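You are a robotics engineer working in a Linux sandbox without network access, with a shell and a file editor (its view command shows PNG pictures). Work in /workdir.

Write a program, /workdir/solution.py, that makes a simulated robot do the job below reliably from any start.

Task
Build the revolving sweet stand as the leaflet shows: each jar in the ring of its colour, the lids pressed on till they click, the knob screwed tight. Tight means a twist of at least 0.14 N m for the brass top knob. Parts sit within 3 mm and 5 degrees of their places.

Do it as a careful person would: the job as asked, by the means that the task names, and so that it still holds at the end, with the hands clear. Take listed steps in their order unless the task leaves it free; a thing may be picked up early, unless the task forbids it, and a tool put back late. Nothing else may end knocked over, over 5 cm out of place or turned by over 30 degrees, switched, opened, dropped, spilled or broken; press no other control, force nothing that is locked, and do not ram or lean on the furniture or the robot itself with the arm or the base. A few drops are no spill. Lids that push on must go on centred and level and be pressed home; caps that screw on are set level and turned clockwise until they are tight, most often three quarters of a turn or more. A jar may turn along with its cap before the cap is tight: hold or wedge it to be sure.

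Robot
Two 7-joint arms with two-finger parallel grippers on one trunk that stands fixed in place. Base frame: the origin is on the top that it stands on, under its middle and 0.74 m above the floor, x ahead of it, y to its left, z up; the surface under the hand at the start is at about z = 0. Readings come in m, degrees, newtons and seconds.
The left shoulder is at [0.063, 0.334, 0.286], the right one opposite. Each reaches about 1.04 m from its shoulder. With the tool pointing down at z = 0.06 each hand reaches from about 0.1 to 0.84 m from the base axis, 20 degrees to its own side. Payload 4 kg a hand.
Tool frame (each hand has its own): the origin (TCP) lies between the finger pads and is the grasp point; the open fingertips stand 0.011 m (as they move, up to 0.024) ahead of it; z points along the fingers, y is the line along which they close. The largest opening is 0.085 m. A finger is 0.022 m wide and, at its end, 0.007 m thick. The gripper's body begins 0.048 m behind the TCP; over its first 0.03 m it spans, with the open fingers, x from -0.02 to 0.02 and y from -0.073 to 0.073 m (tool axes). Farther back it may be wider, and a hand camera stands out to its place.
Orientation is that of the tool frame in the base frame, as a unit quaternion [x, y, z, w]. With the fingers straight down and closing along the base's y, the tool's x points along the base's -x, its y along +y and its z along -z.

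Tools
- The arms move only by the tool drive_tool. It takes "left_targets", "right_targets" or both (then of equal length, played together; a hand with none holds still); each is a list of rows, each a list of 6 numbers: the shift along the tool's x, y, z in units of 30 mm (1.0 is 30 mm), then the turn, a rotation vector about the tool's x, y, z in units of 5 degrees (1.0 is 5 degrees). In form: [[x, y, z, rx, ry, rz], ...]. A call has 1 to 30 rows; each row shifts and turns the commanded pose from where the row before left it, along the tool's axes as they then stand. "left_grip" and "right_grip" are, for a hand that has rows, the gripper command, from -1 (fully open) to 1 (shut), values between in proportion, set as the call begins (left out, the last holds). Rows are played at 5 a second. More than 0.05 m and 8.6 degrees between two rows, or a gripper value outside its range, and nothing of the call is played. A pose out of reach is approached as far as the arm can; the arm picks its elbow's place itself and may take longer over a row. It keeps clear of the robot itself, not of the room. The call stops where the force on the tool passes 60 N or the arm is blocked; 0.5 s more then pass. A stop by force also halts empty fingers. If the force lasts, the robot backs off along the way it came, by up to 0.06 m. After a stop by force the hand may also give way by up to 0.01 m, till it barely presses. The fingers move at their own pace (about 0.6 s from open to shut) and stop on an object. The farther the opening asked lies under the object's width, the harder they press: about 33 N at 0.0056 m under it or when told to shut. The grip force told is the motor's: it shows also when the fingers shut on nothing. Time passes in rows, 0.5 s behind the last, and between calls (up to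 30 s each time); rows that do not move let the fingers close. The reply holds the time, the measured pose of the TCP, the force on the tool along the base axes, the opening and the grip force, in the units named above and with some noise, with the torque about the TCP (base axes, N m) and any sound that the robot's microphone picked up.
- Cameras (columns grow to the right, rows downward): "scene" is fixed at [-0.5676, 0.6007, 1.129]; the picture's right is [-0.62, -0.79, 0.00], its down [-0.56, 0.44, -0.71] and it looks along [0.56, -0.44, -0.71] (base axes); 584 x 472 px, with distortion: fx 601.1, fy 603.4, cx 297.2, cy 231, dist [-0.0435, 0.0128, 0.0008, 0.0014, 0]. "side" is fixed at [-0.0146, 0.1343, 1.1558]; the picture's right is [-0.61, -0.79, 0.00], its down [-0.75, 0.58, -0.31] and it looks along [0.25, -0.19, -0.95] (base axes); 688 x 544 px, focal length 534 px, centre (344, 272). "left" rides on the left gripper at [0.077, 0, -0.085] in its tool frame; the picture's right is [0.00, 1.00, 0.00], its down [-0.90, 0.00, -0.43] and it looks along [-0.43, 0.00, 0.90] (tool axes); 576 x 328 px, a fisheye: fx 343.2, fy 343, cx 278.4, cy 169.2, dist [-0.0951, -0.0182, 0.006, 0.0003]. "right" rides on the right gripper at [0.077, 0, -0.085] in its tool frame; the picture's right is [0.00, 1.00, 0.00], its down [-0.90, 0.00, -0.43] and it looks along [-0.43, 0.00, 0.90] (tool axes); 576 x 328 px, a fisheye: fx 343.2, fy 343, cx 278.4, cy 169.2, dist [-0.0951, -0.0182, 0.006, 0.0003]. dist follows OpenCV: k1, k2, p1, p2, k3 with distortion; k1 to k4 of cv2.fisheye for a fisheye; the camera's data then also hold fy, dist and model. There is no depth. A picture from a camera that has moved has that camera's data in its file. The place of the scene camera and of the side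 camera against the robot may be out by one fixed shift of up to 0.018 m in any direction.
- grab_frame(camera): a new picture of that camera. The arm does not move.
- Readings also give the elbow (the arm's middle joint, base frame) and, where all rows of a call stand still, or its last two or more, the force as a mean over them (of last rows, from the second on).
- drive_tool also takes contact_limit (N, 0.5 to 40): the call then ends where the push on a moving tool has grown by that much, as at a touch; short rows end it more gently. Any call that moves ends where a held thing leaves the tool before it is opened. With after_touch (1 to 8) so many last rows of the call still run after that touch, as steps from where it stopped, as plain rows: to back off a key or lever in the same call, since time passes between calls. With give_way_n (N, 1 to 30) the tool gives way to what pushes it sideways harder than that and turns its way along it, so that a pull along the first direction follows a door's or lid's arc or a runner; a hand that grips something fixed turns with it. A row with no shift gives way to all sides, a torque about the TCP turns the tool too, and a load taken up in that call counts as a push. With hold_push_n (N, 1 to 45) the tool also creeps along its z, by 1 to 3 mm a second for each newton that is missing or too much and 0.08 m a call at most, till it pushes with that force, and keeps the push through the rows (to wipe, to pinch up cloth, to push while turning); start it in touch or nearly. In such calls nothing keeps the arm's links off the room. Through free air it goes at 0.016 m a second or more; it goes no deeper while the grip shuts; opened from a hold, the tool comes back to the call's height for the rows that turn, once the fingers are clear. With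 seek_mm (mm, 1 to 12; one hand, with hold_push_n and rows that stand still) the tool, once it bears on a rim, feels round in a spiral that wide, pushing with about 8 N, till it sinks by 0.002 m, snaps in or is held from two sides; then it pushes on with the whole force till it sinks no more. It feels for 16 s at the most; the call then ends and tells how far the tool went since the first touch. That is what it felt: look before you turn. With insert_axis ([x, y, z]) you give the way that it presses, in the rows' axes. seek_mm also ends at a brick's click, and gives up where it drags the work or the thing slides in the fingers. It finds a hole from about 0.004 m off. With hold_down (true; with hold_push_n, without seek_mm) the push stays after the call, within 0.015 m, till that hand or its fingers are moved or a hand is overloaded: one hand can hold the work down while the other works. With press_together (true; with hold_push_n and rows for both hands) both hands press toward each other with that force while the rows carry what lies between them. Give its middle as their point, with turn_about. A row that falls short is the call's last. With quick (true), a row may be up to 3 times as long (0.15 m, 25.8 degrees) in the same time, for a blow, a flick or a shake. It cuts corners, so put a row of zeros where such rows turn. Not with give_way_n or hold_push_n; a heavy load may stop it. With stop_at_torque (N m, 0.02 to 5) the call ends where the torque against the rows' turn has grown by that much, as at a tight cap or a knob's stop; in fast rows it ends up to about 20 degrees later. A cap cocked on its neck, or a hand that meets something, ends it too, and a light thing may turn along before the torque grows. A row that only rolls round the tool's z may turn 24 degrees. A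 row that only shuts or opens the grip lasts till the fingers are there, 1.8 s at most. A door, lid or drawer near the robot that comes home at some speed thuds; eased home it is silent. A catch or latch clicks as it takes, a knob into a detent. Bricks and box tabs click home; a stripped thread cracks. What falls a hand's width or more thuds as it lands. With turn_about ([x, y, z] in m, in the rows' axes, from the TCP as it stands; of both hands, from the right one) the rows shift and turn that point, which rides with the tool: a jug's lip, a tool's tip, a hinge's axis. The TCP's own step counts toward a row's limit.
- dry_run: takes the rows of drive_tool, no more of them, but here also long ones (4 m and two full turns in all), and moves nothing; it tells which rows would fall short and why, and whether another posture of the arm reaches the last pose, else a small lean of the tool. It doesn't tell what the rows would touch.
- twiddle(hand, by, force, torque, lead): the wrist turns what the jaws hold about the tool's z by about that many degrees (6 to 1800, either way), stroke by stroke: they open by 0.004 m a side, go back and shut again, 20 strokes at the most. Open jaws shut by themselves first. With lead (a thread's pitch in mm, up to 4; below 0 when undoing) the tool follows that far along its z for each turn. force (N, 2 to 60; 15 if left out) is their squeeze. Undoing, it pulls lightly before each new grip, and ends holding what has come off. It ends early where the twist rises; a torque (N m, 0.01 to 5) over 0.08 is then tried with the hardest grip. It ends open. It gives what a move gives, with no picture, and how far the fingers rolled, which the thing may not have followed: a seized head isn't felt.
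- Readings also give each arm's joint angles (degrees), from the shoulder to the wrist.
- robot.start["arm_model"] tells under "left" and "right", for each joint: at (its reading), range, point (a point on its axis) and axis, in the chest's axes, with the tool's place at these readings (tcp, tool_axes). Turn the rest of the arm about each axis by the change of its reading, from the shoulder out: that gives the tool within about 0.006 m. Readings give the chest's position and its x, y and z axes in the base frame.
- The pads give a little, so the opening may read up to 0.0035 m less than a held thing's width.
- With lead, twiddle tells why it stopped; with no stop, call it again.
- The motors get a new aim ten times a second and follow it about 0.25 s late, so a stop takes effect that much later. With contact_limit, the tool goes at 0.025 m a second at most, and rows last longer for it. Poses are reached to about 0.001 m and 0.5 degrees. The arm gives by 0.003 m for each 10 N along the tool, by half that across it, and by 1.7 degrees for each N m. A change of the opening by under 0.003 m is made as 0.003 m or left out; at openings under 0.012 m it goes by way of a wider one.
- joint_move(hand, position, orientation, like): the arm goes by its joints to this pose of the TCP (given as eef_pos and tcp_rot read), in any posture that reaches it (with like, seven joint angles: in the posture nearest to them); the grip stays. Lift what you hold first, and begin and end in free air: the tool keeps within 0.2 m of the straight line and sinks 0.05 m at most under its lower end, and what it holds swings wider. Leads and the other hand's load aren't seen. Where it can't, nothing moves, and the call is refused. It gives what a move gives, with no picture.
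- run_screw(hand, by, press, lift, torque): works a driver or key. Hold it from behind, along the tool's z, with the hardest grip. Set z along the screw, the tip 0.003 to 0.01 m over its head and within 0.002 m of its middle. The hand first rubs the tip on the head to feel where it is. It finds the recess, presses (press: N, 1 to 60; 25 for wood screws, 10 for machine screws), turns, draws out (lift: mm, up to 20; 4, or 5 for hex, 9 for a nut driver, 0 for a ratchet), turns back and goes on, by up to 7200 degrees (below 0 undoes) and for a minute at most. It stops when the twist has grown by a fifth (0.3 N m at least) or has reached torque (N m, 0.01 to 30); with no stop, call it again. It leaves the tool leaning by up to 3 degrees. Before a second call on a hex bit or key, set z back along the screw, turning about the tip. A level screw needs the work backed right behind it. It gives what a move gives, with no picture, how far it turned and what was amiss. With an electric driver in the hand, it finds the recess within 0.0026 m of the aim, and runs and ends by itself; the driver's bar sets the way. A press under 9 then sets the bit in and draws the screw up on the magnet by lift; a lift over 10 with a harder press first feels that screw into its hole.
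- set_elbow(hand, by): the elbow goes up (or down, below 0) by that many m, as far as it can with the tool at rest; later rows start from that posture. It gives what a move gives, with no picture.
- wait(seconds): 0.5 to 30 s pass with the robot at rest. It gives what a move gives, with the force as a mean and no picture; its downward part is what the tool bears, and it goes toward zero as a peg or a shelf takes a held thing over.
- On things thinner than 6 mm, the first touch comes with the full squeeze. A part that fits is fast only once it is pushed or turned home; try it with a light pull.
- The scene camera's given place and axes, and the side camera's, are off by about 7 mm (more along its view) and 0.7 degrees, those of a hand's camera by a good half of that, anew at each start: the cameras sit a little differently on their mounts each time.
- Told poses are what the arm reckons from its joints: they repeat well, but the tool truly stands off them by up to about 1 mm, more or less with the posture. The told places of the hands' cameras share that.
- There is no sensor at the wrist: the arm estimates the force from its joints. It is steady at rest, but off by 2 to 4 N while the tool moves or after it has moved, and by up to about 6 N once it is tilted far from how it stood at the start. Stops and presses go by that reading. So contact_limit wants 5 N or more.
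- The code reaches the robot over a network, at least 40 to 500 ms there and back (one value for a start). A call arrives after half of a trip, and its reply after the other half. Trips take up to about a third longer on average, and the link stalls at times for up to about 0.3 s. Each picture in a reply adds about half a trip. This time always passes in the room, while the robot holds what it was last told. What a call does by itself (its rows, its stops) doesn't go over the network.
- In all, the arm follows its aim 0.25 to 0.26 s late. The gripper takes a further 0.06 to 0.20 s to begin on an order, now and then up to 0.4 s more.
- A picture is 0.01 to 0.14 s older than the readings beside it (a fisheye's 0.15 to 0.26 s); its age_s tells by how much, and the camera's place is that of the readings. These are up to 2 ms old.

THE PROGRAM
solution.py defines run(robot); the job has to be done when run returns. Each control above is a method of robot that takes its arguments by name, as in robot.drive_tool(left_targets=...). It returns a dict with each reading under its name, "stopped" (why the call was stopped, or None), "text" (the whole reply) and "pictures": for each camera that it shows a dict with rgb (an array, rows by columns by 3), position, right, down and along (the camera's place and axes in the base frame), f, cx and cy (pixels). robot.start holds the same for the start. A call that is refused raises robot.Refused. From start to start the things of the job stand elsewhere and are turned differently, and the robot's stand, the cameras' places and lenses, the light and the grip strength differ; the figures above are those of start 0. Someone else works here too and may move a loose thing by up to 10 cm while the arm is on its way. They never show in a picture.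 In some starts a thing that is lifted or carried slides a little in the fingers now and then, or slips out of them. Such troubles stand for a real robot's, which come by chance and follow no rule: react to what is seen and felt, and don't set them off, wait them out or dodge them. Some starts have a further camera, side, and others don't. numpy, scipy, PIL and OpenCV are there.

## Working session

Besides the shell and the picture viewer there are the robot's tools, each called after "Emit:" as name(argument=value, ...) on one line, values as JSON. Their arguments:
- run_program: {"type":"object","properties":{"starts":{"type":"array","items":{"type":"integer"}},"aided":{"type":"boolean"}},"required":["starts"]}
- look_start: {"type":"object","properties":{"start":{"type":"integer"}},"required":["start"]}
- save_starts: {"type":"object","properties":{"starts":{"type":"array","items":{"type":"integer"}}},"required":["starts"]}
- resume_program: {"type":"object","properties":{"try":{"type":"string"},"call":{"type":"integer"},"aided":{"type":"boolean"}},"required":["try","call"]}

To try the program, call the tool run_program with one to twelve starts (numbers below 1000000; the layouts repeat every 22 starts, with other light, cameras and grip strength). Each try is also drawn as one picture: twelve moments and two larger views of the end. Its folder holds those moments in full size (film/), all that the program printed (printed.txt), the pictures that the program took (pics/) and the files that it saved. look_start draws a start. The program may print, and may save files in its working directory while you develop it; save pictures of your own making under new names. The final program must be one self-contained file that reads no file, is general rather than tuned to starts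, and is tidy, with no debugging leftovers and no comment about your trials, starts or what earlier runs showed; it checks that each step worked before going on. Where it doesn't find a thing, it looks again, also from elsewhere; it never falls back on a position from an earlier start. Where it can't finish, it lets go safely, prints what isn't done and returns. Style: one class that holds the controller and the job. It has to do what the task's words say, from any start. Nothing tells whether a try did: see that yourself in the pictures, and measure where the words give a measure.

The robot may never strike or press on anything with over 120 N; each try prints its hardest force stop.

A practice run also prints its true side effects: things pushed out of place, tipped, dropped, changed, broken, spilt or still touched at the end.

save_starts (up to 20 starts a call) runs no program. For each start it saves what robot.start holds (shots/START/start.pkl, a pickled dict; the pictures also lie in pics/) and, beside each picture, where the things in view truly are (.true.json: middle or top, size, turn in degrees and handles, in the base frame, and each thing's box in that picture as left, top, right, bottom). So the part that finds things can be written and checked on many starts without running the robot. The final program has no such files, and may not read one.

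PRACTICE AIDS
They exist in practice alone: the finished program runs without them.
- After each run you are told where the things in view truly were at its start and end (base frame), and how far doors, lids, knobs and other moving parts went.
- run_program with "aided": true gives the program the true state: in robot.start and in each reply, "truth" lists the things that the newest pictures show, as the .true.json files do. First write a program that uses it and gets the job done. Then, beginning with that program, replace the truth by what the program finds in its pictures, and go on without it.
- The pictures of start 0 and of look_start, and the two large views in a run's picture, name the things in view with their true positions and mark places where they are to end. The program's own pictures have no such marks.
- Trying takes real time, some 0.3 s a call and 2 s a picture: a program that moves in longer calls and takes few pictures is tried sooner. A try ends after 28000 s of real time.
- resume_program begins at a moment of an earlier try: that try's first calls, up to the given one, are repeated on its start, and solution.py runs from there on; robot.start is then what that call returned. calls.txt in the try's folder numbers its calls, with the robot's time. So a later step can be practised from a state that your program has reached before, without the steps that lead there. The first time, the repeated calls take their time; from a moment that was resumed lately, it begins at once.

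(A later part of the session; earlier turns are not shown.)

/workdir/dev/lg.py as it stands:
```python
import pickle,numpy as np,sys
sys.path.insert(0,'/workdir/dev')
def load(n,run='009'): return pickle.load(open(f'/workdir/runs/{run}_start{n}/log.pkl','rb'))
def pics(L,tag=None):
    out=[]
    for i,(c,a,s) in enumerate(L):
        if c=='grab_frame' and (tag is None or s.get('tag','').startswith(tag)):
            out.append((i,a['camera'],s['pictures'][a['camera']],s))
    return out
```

```bash
cd /workdir; cat src/n_job.py src/z_run.py; cat dev/tail.py dev/mk.sh dev/build.sh dev/fk.sh
```

```text
    # ------------------------------------------------------------ taking and setting down

    def part(self, thing):
        """A thing's measures, with the pads kept off what it lies on."""
        part = PARTS[thing.kind]
        return altered(part, depth=0.0012) if thing.kind == "washer" and thing.at[2] != PEG_SEAT else part

    def plans(self, thing, sources, goals, tilts, lifts, doubt=0.0, most=12):
        """Carries by either hand from one of the sources to one of the goals. The more doubt, the more chance decides."""
        part, plans = self.part(thing), []
        for hand, arm in self.arms.items():
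            room = self.room(self.besides(thing), hand)
            starts = ends(arm, part, sources, tilts, room, True)
            starts.cost += doubt * self.random.uniform(size=len(starts.cost))
            if self.askew(thing) and len(sources) == 1:
                starts.cost += 4 * np.abs(np.sin(starts.heading - self.off_board(thing.at)[1]))
            if len(starts.cost):
                finishes = ends(arm, part, goals, np.unique(starts.tilt) / DEG, room, False)
                plans += [altered(plan, hand=hand, part=part, thing=thing, goals=goals)
                          for plan in plan_carries(arm, part, starts, finishes, lifts, room, most)]
        return sorted(plans, key=lambda plan: plan.cost)

    def free_spots(self, thing):
        """Places to set a thing down, well spread. They lie among the other things, and so on the table."""
        others, radius = self.besides(thing), radius_of(thing)
        known = [other.at for other in others] + [arm.shoulder for arm in self.arms.values()] + self.seen_at
        spots = np.array(list(itertools.product(np.arange(0.1, 0.8, 0.02), np.arange(-0.6, 0.6, 0.02), [0.0])))
        spots = spots[Delaunay(np.array(known)[:, :2]).find_simplex(spots[:, :2]) >= 0]
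        gap = np.minimum(gaps(spots + 0.005 * UP, radius, self.room(others), far=0.2),
                         np.linalg.norm(spots - self.the("foot").at, axis=1) - 0.12 - radius)
        cramped = sum(np.maximum(0.33 - np.linalg.norm((spots - arm.shoulder)[:, :2], axis=1), 0) for arm in self.arms.values())
        worth = np.where(gap > 0.015, np.minimum(gap, 0.05) - 0.3 * cramped - 0.03 * np.abs(spots[:, :2] - (0.35, 0)).sum(1), -np.inf)
        chosen = []
        while len(chosen) < 10 and np.isfinite(worth.max(initial=-np.inf)):
            chosen.append(spots[worth.argmax()])
            worth[np.linalg.norm(spots - chosen[-1], axis=1) < 0.09] = -np.inf
        return np.array(chosen).reshape(-1, 3)

    def plans_aside(self, thing, goals, doubt):
        """Carries to a free spot; with goals, to one from which there is a carry on to them, whose cost is added."""
        part, spots = PARTS[thing.kind], self.free_spots(thing)
        onward = np.zeros(len(spots))
        if len(goals) and len(spots):
            onward += np.inf
            for plan in self.plans(thing, spots, goals, part.tilts[:3], part.lifts, most=40):
                onward[plan.source] = min(onward[plan.source], plan.cost)
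        best = np.argsort(onward)[:min(np.isfinite(onward).sum(), 5)]
        if not len(best):
            return []
        tilts = sorted({*TILTS, *part.tilts})
        plans = self.plans(thing, thing.at[None], spots[best], tilts, (0.11, 0.215), doubt, most=24)
        return sorted((altered(plan, cost=plan.cost + onward[best[plan.spot]]) for plan in plans), key=lambda plan: plan.cost)

    def holds(self, plan):
        return abs(self.state[plan.hand + "_opening"] - plan.part.width + 0.001) < 0.0045

    def held_at(self, plan):
        return self.pose(plan.hand)[0] - plan.offset

    def adjusted(self, plan):
        """The plan for where its thing was just seen and for how the arm really stands; none if the way isn't free."""
        arm, room = self.arms[plan.hand], self.room(self.besides(plan.thing), plan.hand)
        tcp = plan.thing.at + grasp_offset(plan.part, plan.heading, plan.tilt)
        if np.linalg.norm(tcp - plan.start) > 0.02 or grasp_gap(plan.part, tcp, plan.axes[0], room, True) < 0.001:
            return None
        joints = steady(arm, self.joints(plan.hand), line(self.pose(plan.hand)[0], tcp, 3))[-1]
        starts = Record(**{key: np.array([value]) for key, value in dict(
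            spot=0, tilt=plan.tilt, heading=plan.heading, tcp=tcp, cost=0.0, joints=joints).items()})
        plans = plan_carries(arm, plan.part, starts, plan.finishes, plan.lifts, room, 6)
        return altered(plan, **vars(min(plans, key=lambda plan: plan.cost))) if plans else None

    def over_start(self, plan):
        """The posture in which a plan's hand waits over its thing."""
        above, look = approach(plan.start, plan.axes[0])
        return steady(self.arms[plan.hand], plan.joints, np.vstack([line(plan.start, look, 3), line(look, above, 4)]))[-1]

    def take(self, plans):
        """Looks closely at a thing, grips it and carries it to over its goal, by the first plan that a hand gets to.

        Gives the plan as it was done, or none.
        """
        if not (plan := next((plan for plan in plans[:6] if self.reach(plan.hand, self.over_start(plan))), None)):
            return None
        hand, thing, axes = plan.hand, plan.thing, plan.axes[0]
        above, look = approach(plan.start, axes)
        self.grip(hand, jaw_opening(plan.part, True))
        self.drive(hand, [above, look], axes, 0.15)
        view = self.look(hand)
        self.notice_moves(view, thing)
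        found = self.locate([view], thing, around(thing.at, 0.12))
        if found and self.part(thing).depth == plan.part.depth and (plan := self.adjusted(plan)):
            self.drive(hand, plan.start + 0.6 * (approach(plan.start, axes)[1] - plan.start), axes, 0.1)
            self.drive(hand, plan.start, axes, 0.03, contact_limit=12)
            if np.linalg.norm(self.pose(hand)[0] - plan.start) < 0.004:
                self.grip(hand, 0)
                if self.holds(plan):
                    return self.carry(plan)
                self.grip(hand, jaw_opening(plan.part, True))
        self.drive(hand, [look, above], axes, 0.12)
        if not found:
            self.hunt(thing)
        return None

    def carry(self, plan):
        hand, thing = plan.hand, plan.thing
        plan.origin, plan.offset = thing.at, grasp_offset(plan.part, plan.heading + plan.turn, plan.tilt)
        stopped = (self.drive(hand, plan.tcps[:5], plan.axes[:5], 0.12)
                   or self.drive(hand, plan.tcps[5:21], plan.axes[5:21]))
        thing.at = self.held_at(plan)
        if not stopped and self.holds(plan) and np.linalg.norm(self.pose(hand)[0] - plan.tcps[20]) < 0.01:
            thing.yaw += plan.turn
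            return plan
        self.put_back(plan)
        return None

    def put_back(self, plan):
        """Sets a held thing down where it came from. If it has left the fingers, finds it again."""
        hand, thing = plan.hand, plan.thing
        if self.holds(plan):
            step = np.linalg.norm(plan.tcps[:21] - self.pose(hand)[0], axis=1).argmin()
            if not self.drive(hand, plan.tcps[step::-1], plan.axes[step::-1], 0.15):
                self.drive(hand, plan.start - 0.002 * UP, plan.axes[0], 0.03, contact_limit=8)
        lost = not self.holds(plan)
        self.release(plan, at_height(self.held_at(plan), 0.0) if lost else plan.origin)
        if lost:
            self.hunt(thing)

    def release(self, plan, at):
        self.grip(plan.hand, jaw_opening(plan.part, False))
        self.rise(plan.hand, max(plan.tcps[20, 2], 0.24))
        plan.thing.at = at

    def lower(self, plan, goal, limit=8):
        """Lowers a held thing toward its goal until it bears on something. Gives how high over the goal that is."""
        stopped = self.drive(plan.hand, goal - 0.007 * UP + plan.offset, plan.axes[20], 0.03, contact_limit=limit)
        plan.thing.at = self.held_at(plan)
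        return plan.thing.at[2] - goal[2] if stopped else -np.inf

    def set_aside(self, plans):
        """Takes a thing to a free spot."""
        if plan := self.take(plans):
            spot = plan.goals[plan.spot]
            if not self.drive(plan.hand, spot + 0.03 * UP + plan.offset, plan.axes[20], 0.12):
                self.lower(plan, spot)
            if self.holds(plan):
                self.release(plan, spot)
            else:
                self.put_back(plan)

    def make_room(self, point, distance, keep):
        """Sets aside the nearest loose thing within a distance of a point, if there is one."""
        def apart(thing):
            return np.linalg.norm((thing.at - point)[:2]) - radius_of(thing)

        for thing in sorted(self.loose(), key=apart):
            if thing is not keep and apart(thing) < distance and (plans := self.plans_aside(thing, [], 1.0)):
                self.set_aside(plans)
                return True
        return False

    def fetch(self, thing, colours, doubt):
        """Takes a thing to over one of its goals, by way of a free spot where the direct way is poor."""
        part, failures = PARTS[thing.kind], 0
        for _ in range(10):
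            goals = np.array([self.goal(thing, colour) for colour in colours]) + 0.004 * UP * (thing.kind == "washer")
            direct = [] if self.askew(thing) else self.plans(thing, thing.at[None], goals, part.tilts, part.lifts, doubt)
            cost = direct[0].cost if direct else np.inf
            worthwhile = not direct or (cost > 6 + doubt and thing.kind not in ("washer", "turntable"))
            aside = self.plans_aside(thing, goals, doubt) if worthwhile else []
            if aside and aside[0].cost + 1 < cost:
                self.set_aside(aside)
            elif direct:
                if plan := self.take(direct):
                    return plan
            elif not self.make_room(thing.at if failures % 2 == 0 else goals[0], 0.2, thing):
                break
            failures += 1
            doubt += 0.4
        raise RuntimeError(f"cannot take the {name_of(thing)} to the stand")

    # ------------------------------------------------------------ the job

    def seat(self, plan, goal):
        """Lowers a held thing onto its goal, feeling for the opening where it catches. Tells whether it got there."""
        hand, slack, threaded = plan.hand, plan.part.slack, goal[2] < 0.1 and plan.thing.kind != "jar"
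        if plan.thing.kind in ("jar", "lid"):
            self.drive(hand, [at_height(goal, plan.thing.at[2]) + plan.offset, goal + 0.03 * UP + plan.offset], plan.axes[20], 0.1)
        else:
            self.drive(hand, at_height(goal, plan.thing.at[2]) + plan.offset, plan.axes[20], 0.1)
        for _ in range(4 if threaded else 1):
            high = self.lower(plan, goal, 12 if threaded and plan.thing.at[2] < 0.16 else 8)
            if not self.holds(plan):
                return self.regrip(plan, goal)
            if high < slack:
                return high > -0.005
            found = "two sides" in str(self.push_down(hand, 10, seek_mm=5))
            plan.thing.at = self.held_at(plan)
            goal, high = at_height(plan.thing.at, goal[2]), plan.thing.at[2] - goal[2]
            if self.holds(plan) and high < (0.015 if found else slack):
                return True
            if plan.thing.at[2] > SPINDLE_TOP - 0.004:
                break
        return False

    def regrip(self, plan, goal):
        """Feels for a thing that has slid out of the fingers over its goal, and grips it there."""
        self.grip(plan.hand, jaw_opening(plan.part, False))
        self.drive(plan.hand, goal + plan.offset, plan.axes[20], 0.03, contact_limit=8)
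        self.grip(plan.hand, 0)
        plan.thing.at = self.held_at(plan)
        return self.holds(plan) and plan.thing.at[2] < goal[2] + plan.part.slack

    def press_home(self, plan):
        """Presses a lid until it clicks."""
        for force in (16, 28, 42):
            if not self.clicked and self.holds(plan):
                self.push_down(plan.hand, force)
        return self.clicked

    def screw_tight(self, plan):
        """Turns the knob clockwise until the twist has twice risen to the torque asked for."""
        hand, tight = plan.hand, 0
        for turn in range(12):
            torque = KNOB_TORQUE if turn < 9 else 0.7 * KNOB_TORQUE  # fingers that slip never feel the full torque
            reply = self.call("twiddle", hand=hand, by=45 if tight else 360, force=15, torque=torque, lead=KNOB_PITCH)
            self.aims[hand] = self.pose(hand)
            tight = tight + 1 if "torque asked" in str(reply["stopped"]) else 0
            if tight == 2:
                return True
        return False

    def fit(self, thing, colours=(None,)):
        """Puts a thing on the stand: on the spindle, or at the ring of one of these colours."""
        for attempt in range(4):
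            plan = self.fetch(thing, colours, attempt)
            colour, self.clicked = colours[plan.spot], False
            for _ in range(2):
                if not self.measure_stand([self.look(plan.hand)]):
                    self.measure_stand([self.look(HANDS[plan.hand == "left"])])
                goal = self.goal(thing, colour)
                if np.linalg.norm((goal - thing.at)[:2]) > 0.025:
                    break
                done, self.stand_views = self.seat(plan, goal), []
                if thing.kind == "lid":
                    done = abs(thing.at[2] - goal[2]) < 0.012 and self.press_home(plan)
                elif thing.kind == "knob" and done and not self.screw_tight(plan):
                    self.release(plan, goal)
                    raise RuntimeError("the knob does not get tight")
                if done:
                    self.release(plan, goal - (0.0075 * UP if thing.kind == "knob" else 0))
                    thing.fitted, thing.colour = True, colour
                    self.inspect_stand()
                    return
                if not self.holds(plan):
                    break
                self.rise(plan.hand, plan.tcps[20, 2])
                thing.at = self.held_at(plan)
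            self.put_back(plan)
            self.inspect_stand()
        raise RuntimeError(f"the {name_of(thing)} does not go on")

    def nearest_loose(self, kind):
        return min(self.every(kind, False), key=lambda thing: np.linalg.norm(thing.at - self.the("foot").at))

    def build(self):
        self.survey()
        self.seen_at = [thing.at for thing in self.things]
        self.fit(self.the("washer"))
        for _ in range(4):
            if not self.make_room(self.the("foot").at, 0.106, self.the("turntable")):
                break
        for kind in ("turntable", "sign", "knob"):
            self.fit(self.the(kind))
        for _ in COLOURS:
            jar = self.nearest_loose("jar")
            self.fit(jar, [jar.colour])
        for _ in COLOURS:
            closed = [lid.colour for lid in self.every("lid", True)]
            self.fit(self.nearest_loose("lid"), [colour for colour in COLOURS if colour not in closed])

    def work(self):
        """Builds the stand, takes the hands clear, and says what is left undone."""
        for step in (self.build, *(lambda hand=hand: self.park(hand) for hand in HANDS)):
            try:
                step()
            except (RuntimeError, self.robot.Refused) as trouble:
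                print("Stopped:", trouble)
        undone = [name_of(thing) for thing in self.loose()]
        print("Not done: " + (", ".join(undone) or "all parts") if undone or not self.things else "The stand is built.")


def run(robot):
    SweetStand(robot).work()


import pickle, time, traceback
np.set_printoptions(precision=3, suppress=True, linewidth=200)
class Dev(SweetStand):
    depth = 0
    def __init__(self, robot):
        super().__init__(robot)
        self.log, self.n, self.out, self.T = [('start', {}, dict(robot.start))], 0, open('trace.txt', 'w'), {}
    def note(self, *w):
        print(f"{self.n:4} {self.state['clock']:6.0f}", '  ' * self.depth, *w, file=self.out, flush=True)
    def call(self, control, **a):
        t0, c0 = time.time(), self.state['clock']
        try: r = super().call(control, **a)
        except self.robot.Refused as e:
            self.n += 1; self.note('REFUSED', control, str(e)[:200]); raise
        self.n += 1
        self.log.append((control, a, dict(self.state) | dict(real=time.time() - t0, sim=self.state['clock'] - c0, stopped=r.get('stopped'), heard=r.get('heard'), pictures=r.get('pictures'), tag=getattr(self, 'tag', ''))))
        if r.get('stopped') or r.get('heard'): self.note('.', control, [k for k in a if 'targets' not in k], str(r.get('stopped'))[:110], r.get('heard'))
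        return r
    def true(self, thing):
        T = [u for u in self.state.get('truth', []) if u['name'].split()[-1] == thing.kind and (thing.kind != 'jar' or u['name'].startswith(thing.colour))]
        if not T: return ''
        at = lambda u: np.r_[u['centre'][:2], u['centre'][2] - u['size'][2] / 2]
        u = min(T, key=lambda u: np.linalg.norm(at(u) - thing.at))
        yaw = f" yaw {wrap(thing.yaw - u['yaw'] * DEG - np.pi / 4) / DEG:.0f}" if thing.kind == 'turntable' else ''
        return f"err {((thing.at - at(u)) * 1e3).round(1)}{yaw}" + (f" TILT {u['tilt']}" if u['tilt'] > 2 else '')
    def show(self, v):
        if isinstance(v, Record) and hasattr(v, 'kind'): return f"<{name_of(v)} {v.at} {self.true(v)}>"
        if isinstance(v, Record) and hasattr(v, 'tcps'):
            return f"<{v.hand} t{v.tilt / DEG:.0f} h{v.heading / DEG:.0f} r{v.turn / DEG:.0f} c{v.cost:.1f} to {v.goals[v.spot]} {self.show(v.thing)} op {self.state[v.hand + '_opening']}>"
        if isinstance(v, (list, tuple)) and len(v) and isinstance(v[0], Record): return f"[{len(v)}]" + (self.show(v[0]) if not hasattr(v[0], 'rgb') else '')
        if isinstance(v, Record): return '<>'
        if isinstance(v, float): return f'{v:.4f}'
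        if isinstance(v, tuple): return str(np.array(v))
        if isinstance(v, np.ndarray) and v.shape == (7,): return str((v / DEG).round())
        return str(v).replace('\n', '')[:60]
def traced(name, enter):
    def f(self, *a, **k):
        if enter: self.note(name, *map(self.show, a)); self.depth += 1
        t0, tag, self.tag = time.process_time(), getattr(self, 'tag', ''), name
        try: r = getattr(super(Dev, self), name)(*a, **k)
        finally: self.depth -= enter; self.tag = tag
        extra = self.show(self.the('turntable') if self.the('turntable').fitted else self.the('foot')) if name == 'measure_stand' else ''
        self.note('=' * enter + name, *map(self.show, a), '->', self.show(r), extra, f'({time.process_time() - t0:.1f}s)')
        return r
    setattr(Dev, name, f)
for name in 'survey fit hunt take put_back set_aside make_room seat regrip press_home screw_tight inspect_stand'.split(): traced(name, True)
for name in 'locate measure_stand lower transit plans adjusted look_at'.split(): traced(name, False)
_search, _settle = search, settle
def search(views, like, *a):
    found = _search(views, like, *a)
    if DEV: DEV[0].note('  search', name_of(like), like.at[2], *[f'{p.at[:2]} s{p.score:.2f} f{p.fit:.2f} sh{p.share:.2f}' for p in sorted(found, key=merit)[::-1][:3]])
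    return found
DEV = []
def run(robot):
    d = Dev(robot); t0 = time.time(); DEV[:] = [d]
    try: d.work()
    except BaseException:
        print(traceback.format_exc()[-900:]); d.note(traceback.format_exc())
    finally:
        d.note('real', time.time() - t0, 'cpu', time.process_time()); pickle.dump(d.log, open('log.pkl', 'wb'))
#!/bin/bash
# builds the logging version as /tmp/sol_dev.py; with "run" also as solution.py
cd /workdir; cat src/[a-y]_*.py dev/tail.py > /tmp/sol_dev.py; python3 -c "import ast;ast.parse(open('/tmp/sol_dev.py').read())"
[ "$1" = run ] && cp /tmp/sol_dev.py solution.py; true
#!/bin/bash
# usage: build.sh [extra files appended]
cd /workdir; cat src/[a-y]_*.py "$@" > solution.py; python3 -c "import ast;ast.parse(open('solution.py').read())"
#!/bin/bash
# runs the fake on the given cases, two at a time
cd /workdir; export OMP_NUM_THREADS=1; echo "$@" | xargs -n1 | xargs -P2 -I{} sh -c 'python3 dev/fake.py {} 2>&1 | tr "\n" " " | sed "s/The stand is built. */ok /" | cut -c1-330; echo' | grep .
```

```bash
cd /workdir; cat dev/fake.py dev/replay.py dev/digest.py dev/calls.py dev/show.py dev/events.py
```

```text
"""A kinematic stand-in robot with truth-based sight, to shake out coding errors and gaps in the planner.
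usage: fake.py layout[m][:seed] ...   (m = mirrored; seed = jitter + troubles)"""
import sys,os,pickle,copy,time;sys.path.insert(0,'/workdir');sys.path.insert(0,'/workdir/dev')
import importlib.util
spec=importlib.util.spec_from_file_location('solution',os.environ.get('SOL','/tmp/sol_dev.py'));S=importlib.util.module_from_spec(spec);sys.modules['solution']=S;spec.loader.exec_module(S)
from solution import *
from truth import truth
real_settle=S.settle
def world(n,mirror):
    T=[]
    for t in truth(n):
        k=t['name'].split()[-1];at=np.r_[t['centre'][:2],t['foot_top_z'][0]]
        if k=='board' or any(u.kind==k and np.linalg.norm(u.at-at)<.01 for u in T): continue
        T.append(Record(kind=k,name=t['name'],colour=t['name'].split()[0] if k=='jar' else None,at=at,yaw=t['yaw']*DEG+(np.pi/4 if k=='turntable' else -np.pi/2 if k=='leaflet' else 0),on=k=='foot'))
        if k=='washer': T.append(Record(kind='board',name='board',colour=None,at=(at+.076*level(T[-1].yaw+np.pi/2))*[1,1,0],yaw=T[-1].yaw+np.pi/2,on=False));at[2]=PEG_SEAT
        if k in('knob','sign') and at[2]>.003: at[2]=BOARD_TOP
    if mirror:
        for t in T: t.at=t.at*[1,-1,1];t.yaw=-t.yaw
    return T
class Fake:
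    class Refused(Exception):pass
    def __init__(s,n,mirror,seed):
        s.start=pickle.load(open(f'/workdir/shots/{n}/start.pkl','rb'));s.T=world(n,mirror);s.st=dict(s.start);s.rng=np.random.default_rng(seed);s.seed=seed
        s.arms={h:make_arm(s.start['arm_model'][h],np.array(s.start['chest position'])) for h in HANDS};s.q={h:np.array(s.st[h+'_joint angles'])*DEG for h in HANDS};s.hold={h:None for h in HANDS}
        s.worst=(1,'');s.turns=0;s.bad=[];s.calls=0;s.nj=0
        lf=s.get('leaflet');f=level(np.round(lf.yaw/(np.pi/2))*np.pi/2);s.wall=np.append(f,.11-lf.at@f)[None]
        s.moves=sorted(s.rng.integers(10,70,2)) if seed else []
        assert len(s.T)==15,[t.name for t in s.T]
    def get(s,k): return [t for t in s.T if t.kind==k][0]
    def room(s,T): return Record(cylinders=np.array(TRUNK+[c for t in T for c in cylinders_of(t)]),solids=[s.wall]+[faces_of(t) for t in T if t.kind in CORNERS])
    def rep(s,dt,stopped=None,**k):
        s.st['clock']+=dt;s.calls=getattr(s,'calls',0)+1
        for h in HANDS:
            _,_,t,a=forward(s.arms[h],s.q[h]);s.st.update({h+'_eef_pos':t.round(4).tolist(),h+'_tcp_rot':Rotation.from_matrix(a).as_quat().tolist(),h+'_joint angles':(s.q[h]/DEG).tolist()})
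        s.st['truth']=[dict(name=t.name,centre=t.at,size=[0,0,0],yaw=t.yaw/DEG-45,tilt=0) for t in s.T]
        return dict(s.st,text='',pictures={},stopped=stopped,**k)
    def check(s,h,q,what):
        _,_,t,a=forward(s.arms[h],q);o=HANDS[h=='left'];u=s.hold[h] and s.hold[h][0]
        near=min((v for v in s.T if v.kind in PARTS and v.kind!='foot'),key=lambda v:np.linalg.norm(v.at+UP*PARTS[v.kind].hold-t[np.argmin(t[:,2])])) if what=='drive' else None
        rm=s.room([v for v in s.T if v is not u and v is not near]);rm.cylinders=np.vstack([rm.cylinders,arm_cylinders(s.arms[o],s.q[o])])
        g=min(hand_gap(hand_balls(s.st[h+'_opening']),t,a,rm).min(),arm_gap(s.arms[h],q,rm).min(),joint_room(s.arms[h],q).min())
        if g<s.worst[0]: s.worst=(round(float(g),4),what,s.calls+1)
    def joint_move(s,hand,position,orientation,like):
        assert not s.hold[hand]
        q=np.array(like)*DEG;dt=.9+abs(q-s.q[hand]).max()/DEG/20;s.check(hand,line(s.q[hand],q,25),'joint');s.q[hand]=q;s.nj+=1
        if s.nj in s.moves:
            for _ in range(200):
                u=s.rng.choice([t for t in s.T if not t.on and t.kind in PARTS and t.at[2]==0]);at=u.at+level(s.rng.uniform(0,7))*s.rng.uniform(.03,.1)
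                rm=s.room([t for t in s.T if t is not u]);rm.cylinders=np.vstack([rm.cylinders]+[(*a.shoulder[:2],.06,0,.3) for a in s.arms.values()])
                if gaps(at[None]+.005*UP,radius_of(u),rm)[0]>.015 and abs(at[1])<.65 and at[0]>0: u.at=at;s.bad.append(f'moved {u.name}@{s.calls}');break
        return s.rep(dt)
    def twiddle(s,hand,by,force,torque,lead):
        u=s.get('knob');s.turns+=by/360;s.st[hand+'_opening']=.036;s.hold[hand]=None;u.at=at_height(u.at,max(.17,.1775-s.turns*.00125));u.on=s.turns>6
        return s.rep(32*by/360,'the twist at the wrist rose to the torque asked for' if s.turns>6 else None)
    def grab_frame(s,camera): s.calls+=1;return dict(stopped=None,text='',pictures={camera:s.start['pictures'][camera]})
    def support(s,u,at):
        """height of the underside at which u bears, and the opening's middle"""
        F,Tt=s.get('foot'),s.get('turntable');d=np.linalg.norm((at-F.at)[:2])
        if u.kind in('washer','turntable','sign','knob') and d<.014:
            seat={'washer':.0345}.get(u.kind,PARTS[u.kind].seat)
            return (seat if d<.0015 or at[2]<.18 else SPINDLE_TOP),F.at,seat
        if Tt.on and u.kind in('jar','lid'):
            for i,c in enumerate(COLOURS):
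                r=F.at+RING_CIRCLE*level(Tt.yaw+i*np.pi/2);d=np.linalg.norm((at-r)[:2])
                if d<.03: seat=PARTS[u.kind].seat;return seat+(0 if d<.002 else .011 if u.kind=='jar' else .006),r,seat
        b=s.get('board');z=0.
        if (faces_of(b)[:4]@np.append(at,1)).max()<0: z=BOARD_TOP
        if u.kind=='washer' and np.linalg.norm((at-b.at+.076*level(b.yaw))[:2])<.003: z=PEG_SEAT
        return z,at,z
    def drop(s,h):
        u=s.hold[h][0];s.hold[h]=None;z,mid,seat=s.support(u,u.at);fall=u.at[2]-z;u.at=at_height(mid,z)
        u.on=z>.025 and z==seat and u.kind not in('lid','knob') or getattr(u,'snapped',False)
        if u.on and u.kind=='washer': u.at[2]=.03
        if fall>.012: s.bad.append(f'fell {u.name} {fall:.3f}@{s.calls}')
    def drive_tool(s,**k):
        h='left' if 'left_targets' in k else 'right';_,_,t,a=forward(s.arms[h],s.q[h]);P=[];A=[];stopped=None;extra={}
        rows=np.array(k[h+'_targets']);assert len(rows)<=30 and np.linalg.norm(rows[:,:3],axis=1).max()<5/3 and np.linalg.norm(rows[:,3:],axis=1).max()<1.72
        if h+'_grip' in k:
            o=.085*(1-k[h+'_grip'])/2
            if s.hold[h]: s.drop(h)
            if o<.005:
                for u in s.T:
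                    if u.kind in PARTS and u.kind!='foot' and np.linalg.norm(u.at+UP*PARTS[u.kind].hold-t)<.028:
                        u.at=u.at+a[:,1]*((t-u.at)@a[:,1]);o=PARTS[u.kind].width-.001;s.hold[h]=(u,a.T@(u.at-t),a.copy(),u.yaw);u.on=False;s.slip=s.seed and s.rng.uniform()<.08
            s.st[h+'_opening']=o
        u=s.hold[h] and s.hold[h][0]
        if 'hold_push_n' in k and u:
            z,mid,seat=s.support(u,u.at);d=at_height(mid,max(seat,u.at[2]-.08))-u.at
            if 'seek_mm' in k:
                if np.linalg.norm(d[:2])>.005: d=0*d
                stopped='it sank and bears again, or is held from two sides' if d[2]<-.002 and d[2]>-.079 else 'no luck'
            else:
                d=UP*(z-u.at[2])
                if u.kind=='lid' and z==seat and k['hold_push_n']>20: extra['heard']='snap';u.snapped=True
            P,A=[t+d],[a];u.at=u.at+d
        else:
            for r in rows:
                t1=t+a@r[:3]*.03;a=a@Rotation.from_rotvec(r[3:]*5*DEG).as_matrix()
                if u:
                    at=t1+a@s.hold[h][1];z=s.support(u,at_height(at,u.at[2]))[0]
                    if at[2]<z-1e-4 and u.at[2]>=z-.003:
                        t1=t1+UP*(z-at[2]);at[2]=z;stopped='contact' if 'contact_limit' in k else 'force'
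                        if stopped=='force': s.bad.append(f'force {u.name}@{s.calls}')
                    if s.slip and at[2]>u.at[2]+.004 and u.at[2]<.03: s.drop(h);u=None;s.st[h+'_opening']=0.;stopped='left the tool';s.bad.append(f'slip@{s.calls}')
                    else: u.at=at;u.yaw=s.hold[h][3]+Rotation.from_matrix(a@s.hold[h][2].T).as_rotvec()[2]
                P+=[(t+t1)/2,t1];A+=[a]*2;t=t1
                if stopped: break
        route=follow(s.arms[h],s.q[h][None],np.array(P)[None],np.array(A)[None])[0][0];s.check(h,route,'drive');s.q[h]=route[-1]
        return s.rep(.6+.1*len(P),stopped,**extra)
W=[None]
def settle(views,thing,cylinders,reach,turn=0.,riders=()):
    f=W[0];share=0
    for v in views:
        p,_,c=zip(*(visible_edges(v,x,cylinders) for x in(thing,*riders)));share=max(share,sum(map(len,p))/sum(c))
    u=min((u for u in f.T if u.kind==thing.kind and(u.kind!='jar' or u.colour==thing.colour)),key=lambda u:np.linalg.norm(u.at-thing.at))
    if share>.1 and np.abs(u.at-thing.at)[:2].max()<reach+.001 and abs(u.at[2]-thing.at[2])<.007 and(not turn or abs(wrap(u.yaw-thing.yaw))<turn+.02):
        return altered(thing,at=at_height(u.at+f.rng.normal(size=3)*.0006,thing.at[2]),yaw=u.yaw if turn else thing.yaw,fit=.7,share=share)
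    return altered(thing,fit=.1,share=share)
def search(views,like,others,room,bounds):
    out=[]
    for u in W[0].T:
        if u.kind==like.kind and(u.kind!='jar' or u.colour==like.colour) and abs(u.at[2]-like.at[2])<.005 and bounds[0]<u.at[0]<bounds[1] and bounds[2]<u.at[1]<bounds[3]:
            if gaps(at_height(u.at,like.at[2]+.003)+max((PARTS[u.kind].body[0][0] if u.kind in PARTS else 0)-.005,0)*level(np.arange(32)*np.pi/16),0,room).min()>0:
                p=settle(views,altered(like,at=at_height(u.at,like.at[2]),yaw=u.yaw,score=.8),cores(o for o in others if o.kind!='board'),.006,.01)
                if p.share>.3: out.append(p)
    return out
S.settle=settle;S._search=search;S.calibrate=lambda*a:None;S.develop=lambda*a:None;S.table_colour=lambda v:0
if __name__=='__main__':
    for a in sys.argv[1:]:
        n,seed=(a.split(':')+[0])[:2];d=f'/tmp/fk/{a}';os.makedirs(d,exist_ok=True);os.chdir(d)
        f=W[0]=Fake(int(n.strip('m')),'m' in n,int(seed));t0=time.process_time();print(a,end=' ')
        S.pickle=Record(dump=lambda*a:None);S.run(f);tr=open('trace.txt').read()
        print('   clock %.0f cpu %.0f'%(f.st['clock'],time.process_time()-t0),'worst',f.worst,'asides',tr.count('=set_aside'),'hunts',tr.count('=hunt'),'takes',tr.count('=take'),'looks',tr.count('look_at'),[t.name for t in f.T if t.kind in PARTS and not t.on],f.bad,flush=True)
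"""Replays a logged run with its own code up to a call; gives the controller, on the current code."""
import sys,os,importlib.util;sys.path.insert(0,'/workdir/dev')
from lg import *
def module(path,name):
    spec=importlib.util.spec_from_file_location(name,path);m=importlib.util.module_from_spec(spec);sys.modules[name]=m;spec.loader.exec_module(m);return m
S=module('/tmp/sol_dev.py','solution')
from solution import *
class Halt(BaseException):pass
def replay(run,n,hook):
    """hook(i, controller) is called before call i; raise Halt to stop"""
    os.makedirs('/tmp/rp',exist_ok=True);os.chdir('/tmp/rp');L=load(n,run);O=module(f'/workdir/runs/{run}_start{n}/solution.py','old')
    refused=[int(l.split()[0]) for l in open(f'/workdir/runs/{run}_start{n}/trace.txt') if 'REFUSED' in l]
    class R:
        class Refused(Exception):pass
        start=L[0][2];i=0;k=0
        def __getattr__(s,c):
            def f(**a):
                s.k+=1
                if s.k in refused: raise s.Refused('')
                s.i+=1;hook(s.i,d,L);assert L[s.i][0]==c,(s.i,c,L[s.i][0]);return dict(L[s.i][2])
            return f
    d=O.Dev(R())
    try:d.work()
    except Halt:pass
    return d,L
def current(d,L,i):
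    """a copy of the controller on the current code whose next call gives log entry i"""
    import copy
    e=S.Dev.__new__(S.Dev);e.__dict__.update(d.__dict__);e.things=copy.deepcopy(d.things);e.state=dict(d.state);e.out=open('/dev/null','w');e.log=[];e.stand_views=list(d.stand_views)
    class R:
        Refused=Exception
        def grab_frame(s,camera): return dict(L[s.i][2])
    e.robot=R();e.robot.i=i;return e
def view_at(e,L,i): e.robot.i=i;e.state.update(L[i][2]);return e.look(L[i][1]['camera'])
def overlay(v,things,cyl=(),z=2):
    im=cv2.resize(np.uint8(v.rgb*(.6+.4*v.clear[...,None])),None,fx=z,fy=z,interpolation=cv2.INTER_CUBIC)
    for t in things:
        for q in project(v,visible_edges(v,t,cyl)[0]): cv2.circle(im,tuple(np.int32(q*z+(z-1)/2+.5)),1,(0,0,255),-1)
    return im
def save(name,ims,n=2):
    ims=list(ims)+[0*ims[0]]*(-len(ims)%n);cv2.imwrite(f'/workdir/v/{name}.png',np.vstack([np.hstack(ims[i:i+n]) for i in range(0,len(ims),n)])[...,::-1])
"""Prints the unusual lines of traces."""
import sys,re,glob
for f in sorted(glob.glob(f'/workdir/runs/{sys.argv[1]}_start*/trace.txt')):
    if sys.argv[2:] and f.split('start')[1].split('/')[0] not in sys.argv[2:]: continue
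    print('#####',f.split('/')[3]);n=0
    for l in open(f):
        b=l[11:].strip();l=l[:5]+b
        odd=(b.startswith(('hunt','put_back','regrip','set_aside','REFUSED','Traceback','stand_up')) or '-> False' in b and not b.startswith('=make_room') or b.startswith(('adjusted','=take')) and '-> None' in b
             or b.startswith('.') and not re.search(r"\['contact_limit'\].*(changed by as much)|torque asked",b) and 'snap' not in b)
        if odd and n<25: print(re.sub(r'\s+',' ',l)[:int(200)]);n+=1
"""calls.py run start from to [thing]: the calls of a logged run with forces and the truth of a thing."""
import sys;sys.path.insert(0,'/workdir/dev')
from lg import *
np.set_printoptions(precision=4,suppress=True,linewidth=200)
run,n,a,b=sys.argv[1:5];L=load(n,run)
for i in range(int(a),int(b)+1):
    c,k,s=L[i];h=k.get('hand') or k.get('camera') or ('left' if 'left_targets' in k else 'right')
    T=[(t['centre'],t['tilt']) for t in s.get('truth',[]) if sys.argv[5:] and sys.argv[5] in t['name']]
    T=sorted(T,key=lambda t:np.linalg.norm(np.subtract(t[0],s[h+'_eef_pos'])))[:1]
    print(i,c[:5],h[0],len(k.get(h+'_targets',[])),*[f'{x[:7]}={v}' for x,v in k.items() if x in('contact_limit','hold_push_n','seek_mm',h+'_grip','by')],s[h+'_eef_pos'],'F',s[h+'_force'],'op',s[h+'_opening'],*T,(s['stopped'] or '').split('): ')[-1][:45],s['heard'] or '')
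"""show.py out cols run:start:call ... : montage of logged pictures."""
import sys;sys.path.insert(0,'/workdir/dev')
from lg import *;import cv2
out=[];C={}
for a in sys.argv[3:]:
    run,n,i=a.split(':')
    if (run,n) not in C: C={(run,n):load(n,run)}
    c,k,s=C[run,n][int(i)];im=np.ascontiguousarray(s['pictures'][k['camera']]['rgb']);cv2.putText(im,a,(4,16),0,.55,(0,0,255),2);out.append(im)
n=int(sys.argv[2]);out+=[0*out[0]]*(-len(out)%n)
cv2.imwrite(f'/workdir/v/{sys.argv[1]}.png',np.vstack([np.hstack(out[i:i+n]) for i in range(0,len(out),n)])[...,::-1])
"""Lists from truth logs: things that jump while no hand is near, and slips in the hand."""
import sys,pickle,numpy as np
from scipy.spatial.transform import Rotation as R
np.set_printoptions(precision=3,suppress=True,linewidth=200)
for f in sys.argv[1:]:
    L=pickle.load(open(f+'/log.pkl','rb'));print('--',f,'grip',max(l[2]['left_finger_force'] for l in L),max(l[2]['right_finger_force'] for l in L))
    for i in range(1,len(L)):
        a,b=L[i-1][2],L[i][2]
        for t in b.get('truth',[]):
            c=[u for u in a.get('truth',[]) if u['name']==t['name']]
            if not c or len(c)!=sum(u['name']==t['name'] for u in b['truth']): continue
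            u=min(c,key=lambda u:np.linalg.norm(np.subtract(u['centre'],t['centre'])));d=np.subtract(t['centre'],u['centre'])
            near=[h for h in('left','right') if np.linalg.norm(np.subtract(a[h+'_eef_pos'],u['centre']))<.045]
            if not near and np.linalg.norm(d)>.008 and u['foot_top_z'][0]<.025 and 'lid' not in t['name'] or not near and 'lid' in t['name'] and .008<np.linalg.norm(d) and u['foot_top_z'][0]<.01 and t['foot_top_z'][0]<.01:
                print(i,L[i][0],'t',b['clock'],'JUMP',t['name'],u['centre'],'->',t['centre'],t['tilt'],'dyaw',t['yaw']-u['yaw'],'hand dist',[round(float(np.linalg.norm(np.subtract(b[h+'_eef_pos'],u['centre']))),2) for h in('left','right')])
            for h in near:
                if a[h+'_finger_force']>10 and L[i][0]=='drive_tool' and not any(k in L[i][1] for k in('hold_push_n','contact_limit',h+'_grip')):
                    o=[R.from_quat(s[h+'_tcp_rot']).inv().apply(np.subtract(v['centre'],s[h+'_eef_pos'])) for s,v in((a,u),(b,t))]
                    if np.linalg.norm(o[1]-o[0])>.0025 or abs(t['tilt']-u['tilt'])>3: print(i,'t',b['clock'],'SLIP',t['name'],(o[1]-o[0])*1000,u['centre'],t['centre'],'tilt',u['tilt'],t['tilt'],'tcp z',b[h+'_eef_pos'][2],b['stopped'],b[h+'_opening'],[l for l in b['text'].split('\n') if 'heard' in l])
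```

```bash
cd /workdir; export OMP_NUM_THREADS=1; python3 - <<'E'
import sys;sys.path.insert(0,'dev')
from lg import *
L=load('0','012')
for i in (166,174,192):
    print(i,[t for t in L[i][2]['truth'] if 'red' in t['name']])
E
python3 dev/calls.py 012 0 163 175 red; sed -n 1,200p runs/012_start3/trace.txt | grep -v "search\|locate" | cut -c1-210 | sed -n 14,75p
```

```text
166 [{'name': 'red sweet jar', 'centre': [0.318, -0.527, 0.041], 'size': [0.053, 0.053, 0.082], 'yaw': -75.0, 'tilt': 0, 'foot_top_z': [0.0, 0.082]}]
174 [{'name': 'red sweet jar', 'centre': [0.358, -0.587, 0.027], 'size': [0.053, 0.053, 0.082], 'yaw': -145.0, 'tilt': 90, 'foot_top_z': [-0.01, 0.063]}]
192 [{'name': 'red sweet jar', 'centre': [0.358, -0.587, 0.027], 'size': [0.053, 0.053, 0.082], 'yaw': -145.0, 'tilt': 90, 'foot_top_z': [-0.01, 0.063]}]
163 joint r 0 [0.3075, -0.5366, 0.2299] F [-0.6, -0.8, 0.9] op 0.0648 ([0.318, -0.527, 0.041], 0)  
164 drive r 1 right_g=-0.7647058823529409 [0.3078, -0.5364, 0.2299] F [-0.8, -0.9, 0.7] op 0.0749 ([0.318, -0.527, 0.041], 0)  
165 drive r 5 [0.3072, -0.5362, 0.1196] F [-1.0, -2.0, 0.6] op 0.0749 ([0.318, -0.527, 0.041], 0)  
166 grab_ r 0 [0.3072, -0.5362, 0.1196] F [-1.0, -2.0, 0.6] op 0.0749 ([0.318, -0.527, 0.041], 0)  
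167 drive r 3 [0.3115, -0.5329, 0.0962] F [-1.4, -1.8, 1.5] op 0.0749 ([0.318, -0.527, 0.041], 0)  
168 drive r 8 contact=12 [0.317, -0.5275, 0.06] F [-1.1, -1.0, 1.0] op 0.0749 ([0.318, -0.527, 0.041], 0)  
169 drive r 1 right_g=1.0 [0.317, -0.5277, 0.0603] F [0.0, -1.3, 1.0] op 0.0524 ([0.318, -0.527, 0.041], 0)  
170 drive r 7 [0.3173, -0.5275, 0.2002] F [0.2, -1.1, 1.1] op 0.0419 ([0.358, -0.587, 0.027], 90) the held thing left the tool; the commanded p thud
171 drive r 1 right_g=-0.5294117647058822 [0.3172, -0.5276, 0.2004] F [0.0, -1.0, 1.3] op 0.0655 ([0.358, -0.587, 0.027], 90)  
172 drive r 3 [0.3168, -0.5273, 0.2401] F [-0.9, -3.0, -0.7] op 0.0655 ([0.358, -0.587, 0.027], 90)  
173 joint r 0 [0.3183, -0.5707, 0.3026] F [0.2, -0.5, 0.4] op 0.0655 ([0.358, -0.587, 0.027], 90)  
174 grab_ r 0 [0.3183, -0.5707, 0.3026] F [0.2, -0.5, 0.4] op 0.0655 ([0.358, -0.587, 0.027], 90)  
175 joint r 0 [0.339, -0.6001, 0.2303] F [0.5, -1.6, 0.5] op 0.0655 ([0.358, -0.587, 0.027], 90)  
  25     72      look_at [ 0.233 -0.55   0.01 ] 0.4000 [] -> [1]  (0.1s)
  25     72    =hunt <lid [ 0.23 -0.55  0.  ] err [-0.9  0.1  0. ]> -> None  (0.2s)
  25     72  =survey -> None  (11.8s)
  25     72  fit <washer [0.121 0.235 0.018] err [ 0.1 -0.1 -0. ]>
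  25     72    plans <washer [0.121 0.235 0.018] err [ 0.1 -0.1 -0. ]> [[0.121 0.235 0.018]] [[ 0.186 -0.141  0.034]] [ 40 -52] [0.205] 0 -> [24]<right t40 h165 r-15 c4.2 to [ 0.186 -0.141  0.034] <washer [0.12
  25     72    take [24]<right t40 h165 r-15 c4.2 to [ 0.186 -0.141  0.034] <washer [0.121 0.235 0.018] err [ 0.1 -0.1 -0. ]> op 0.0853>
  27     80      transit right [ 61.  44.   3.  69. -40.  83. -63.] -> True  (0.1s)
  30     84      adjusted <right t40 h165 r-15 c4.2 to [ 0.186 -0.141  0.034] <washer [0.122 0.235 0.018] err [ 1.4 -0.3 -0. ]> op 0.0532> -> <right t40 h165 r-15 c3.0 to [ 0.186 -0.141  0.034] <washer [0.122 0
  35     96    =take [24]<right t40 h165 r-15 c4.2 to [ 0.186 -0.141  0.034] <washer [ 0.185 -0.141  0.205] err [ 1.5 -1.3  0.1]> op 0.0308> -> <right t40 h165 r-15 c3.0 to [ 0.186 -0.141  0.034] <washer [ 0.18
  36     96    measure_stand [1] -> False <foot [ 0.186 -0.141  0.   ] err [-0.1 -1.2  0. ]> (0.0s)
  37     96    measure_stand [1] -> False <foot [ 0.186 -0.141  0.   ] err [-0.1 -1.2  0. ]> (0.0s)
  37     96    seat <right t40 h165 r-15 c3.0 to [ 0.186 -0.141  0.034] <washer [ 0.185 -0.141  0.205] err [ 1.5 -1.3  0.1]> op 0.0308> [ 0.186 -0.141  0.03 ]
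  39    102      . drive_tool ['contact_limit'] stopped in row 8 (right hand): the force on the tool changed by as much as was asked; the commanded pose now l None
  39    102      lower <right t40 h165 r-15 c3.0 to [ 0.186 -0.141  0.034] <washer [ 0.186 -0.14   0.17 ] err [ 2.1 -0.4 -0.5] TILT 7> op 0.0305> [ 0.186 -0.141  0.03 ] 8 -> 0.1395  (0.0s)
  41    118      . drive_tool ['contact_limit'] stopped in row 12 (right hand): the force on the tool changed by as much as was asked; the commanded pose now  None
  41    118      lower <right t40 h165 r-15 c3.0 to [ 0.186 -0.141  0.034] <washer [ 0.187 -0.141  0.035] err [ 1.3 -0.9 -0.7] TILT 8> op 0.0305> [ 0.187 -0.141  0.03 ] 12 -> 0.0053  (0.0s)
  41    118    =seat <right t40 h165 r-15 c3.0 to [ 0.186 -0.141  0.034] <washer [ 0.187 -0.141  0.035] err [ 1.3 -0.9 -0.7] TILT 8> op 0.0305> [ 0.186 -0.141  0.03 ] -> True  (0.1s)
  43    122    inspect_stand
  44    125      transit right [ 55. -13.   0. 123.  -1.  60.   6.] -> True  (0.0s)
  45    125      look_at [ 0.186 -0.141  0.06 ] 0.3300 [] -> [1]  (0.1s)
  45    125      measure_stand [1] -> True <foot [ 0.187 -0.14   0.   ] err [ 0.6 -0.1  0. ]> (0.0s)
  45    125    =inspect_stand -> None  (0.2s)
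  45    125  =fit <washer [ 0.187 -0.14   0.03 ] err [ 0.6 -0.1  0. ]> -> None  (0.9s)
  45    125  make_room [ 0.187 -0.14   0.   ] 0.1060 <turntable [0.276 0.085 0.   ] err [ 0.2 -1.1  0. ] yaw -1>
  45    125  =make_room [ 0.187 -0.14   0.   ] 0.1060 <turntable [0.276 0.085 0.   ] err [ 0.2 -1.1  0. ] yaw -1> -> False  (0.0s)
  45    125  fit <turntable [0.276 0.085 0.   ] err [ 0.2 -1.1  0. ] yaw -1>
  45    125    plans <turntable [0.276 0.085 0.   ] err [ 0.2 -1.1  0. ] yaw -1> [[0.276 0.085 0.   ]] [[ 0.187 -0.14   0.034]] [ 40 -52] [0.21] 0 -> [24]<left t40 h225 r-30 c1.5 to [ 0.187 -0.14   0.034] <turn
  45    125    take [24]<left t40 h225 r-30 c1.5 to [ 0.187 -0.14   0.034] <turntable [0.276 0.085 0.   ] err [ 0.2 -1.1  0. ] yaw -1> op 0.0853>
  46    130      transit right [  0. -10.   0.  65.   0. 100.   0.] -> True  (0.0s)
  47    133      transit left [ 16.  22.   6. 110. -35.  77. -38.] -> True  (0.0s)
  50    136      adjusted <left t40 h225 r-30 c1.5 to [ 0.187 -0.14   0.034] <turntable [0.275 0.085 0.   ] err [-0.9 -1.3  0. ] yaw -0> op 0.0505> -> <left t40 h225 r-30 c1.2 to [ 0.187 -0.14   0.034] <turntab
  55    149    =take [24]<left t40 h225 r-30 c1.5 to [ 0.187 -0.14   0.034] <turntable [ 0.187 -0.141  0.21 ] err [-1.2 -0.6  0.6] yaw -0> op 0.0275> -> <left t40 h225 r-30 c1.2 to [ 0.187 -0.14   0.034] <turnt
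  56    149    measure_stand [1] -> False <foot [ 0.187 -0.14   0.   ] err [ 0.6 -0.1  0. ]> (0.0s)
  57    149    measure_stand [1] -> False <foot [ 0.187 -0.14   0.   ] err [ 0.6 -0.1  0. ]> (0.0s)
  57    149    seat <left t40 h225 r-30 c1.2 to [ 0.187 -0.14   0.034] <turntable [ 0.187 -0.141  0.21 ] err [-2.2 -0.6 -0.4] yaw -0> op 0.0275> [ 0.187 -0.14   0.034]
  59    158      . drive_tool ['contact_limit'] stopped in row 24 (left hand): the force on the tool changed by as much as was asked; the commanded pose now l None
  59    158      lower <left t40 h225 r-30 c1.2 to [ 0.187 -0.14   0.034] <turntable [ 0.185 -0.14   0.078] err [-1.9 -0.4  0. ] yaw 8> op 0.0265> [ 0.187 -0.14   0.034] 8 -> 0.0440  (0.0s)
  60    168      . drive_tool ['hold_push_n', 'insert_axis', 'seek_mm'] stopped in row 4 (left hand): it sank and bears again, or is held from two sides; the commanded pose is now th None
  60    168    =seat <left t40 h225 r-30 c1.2 to [ 0.187 -0.14   0.034] <turntable [ 0.186 -0.14   0.026] err [ 0.3 -0.2 -8.4] yaw 8> op 0.0265> [ 0.187 -0.14   0.034] -> True  (0.1s)
  62    171    inspect_stand
  63    175      transit left [ 77.  23.   0.  84.   8.  67. -50.] -> True  (0.0s)
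  64    175      look_at [ 0.187 -0.14   0.06 ] 0.3300 [] -> [1]  (0.1s)
  64    175      measure_stand [1] -> True <turntable [ 0.186 -0.14   0.034] err [-0.5 -0.5  0. ] yaw -0> (0.1s)
  64    175    =inspect_stand -> None  (0.2s)
  64    175  =fit <turntable [ 0.186 -0.14   0.034] err [-0.5 -0.5  0. ] yaw -0> -> None  (1.1s)
  64    175  fit <sign [0.118 0.011 0.   ] err [-0.4 -1.1 -0.5]>
  64    175    plans <sign [0.118 0.011 0.   ] err [-0.4 -1.1 -0.5]> [[0.118 0.011 0.   ]] [[ 0.186 -0.14   0.084]] [  0  15 -15  30 -30  45 -45 -58] [0.21] 0 -> [24]<left t0 h195 r0 c0.0 to [ 0.186 -0.14   0.0
  64    175    take [24]<left t0 h195 r0 c0.0 to [ 0.186 -0.14   0.084] <sign [0.118 0.011 0.   ] err [-0.4 -1.1 -0.5]> op 0.0405>
  65    179      transit left [ 79.   8.  -0. 114.   0.  59. -95.] -> True  (0.0s)
  68    182      adjusted <left t0 h195 r0 c0.0 to [ 0.186 -0.14   0.084] <sign [0.117 0.012 0.   ] err [-1.  -0.3 -0.5]> op 0.0753> -> <left t0 h195 r0 c0.0 to [ 0.186 -0.14   0.084] <sign [0.117 0.012 0.   ] 
  73    194    =take [24]<left t0 h195 r0 c0.0 to [ 0.186 -0.14   0.084] <sign [ 0.186 -0.141  0.209] err [-0.2 -0.8 -0.3]> op 0.05> -> <left t0 h195 r0 c0.0 to [ 0.186 -0.14   0.084] <sign [ 0.186 -0.141  0.20
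  74    194    measure_stand [1] -> True <turntable [ 0.186 -0.14   0.034] err [-0.5 -0.4  0. ] yaw -1> (0.1s)
  74    194    seat <left t0 h195 r0 c0.0 to [ 0.186 -0.14   0.084] <sign [ 0.186 -0.141  0.209] err [-0.2 -0.8 -0.3]> op 0.05> [ 0.186 -0.14   0.084]
  76    203      . drive_tool ['contact_limit'] stopped in row 24 (left hand): the force on the tool changed by as much as was asked; the commanded pose now l None
  76    203      lower <left t0 h195 r0 c0.0 to [ 0.186 -0.14   0.084] <sign [ 0.186 -0.14   0.084] err [-0.1 -0.3 -0.4]> op 0.05> [ 0.186 -0.14   0.084] 8 -> 0.0001  (0.0s)
  76    203    =seat <left t0 h195 r0 c0.0 to [ 0.186 -0.14   0.084] <sign [ 0.186 -0.14   0.084] err [-0.1 -0.3 -0.4]> op 0.05> [ 0.186 -0.14   0.084] -> True  (0.0s)
  78    206    inspect_stand
  79    208      transit left [ 78.  24.   0.  81.  10.  73. -81.] -> True  (0.0s)
  80    208      look_at [ 0.186 -0.14   0.06 ] 0.3300 [] -> [1]  (0.1s)
  80    208      measure_stand [1] -> True <turntable [ 0.185 -0.14   0.034] err [-0.6 -0.1  0. ] yaw -1> (0.1s)
  80    208    =inspect_stand -> None  (0.2s)
  80    208  =fit <sign [ 0.185 -0.14   0.084] err [-0.6 -0.1 -0.5]> -> None  (1.0s)
```

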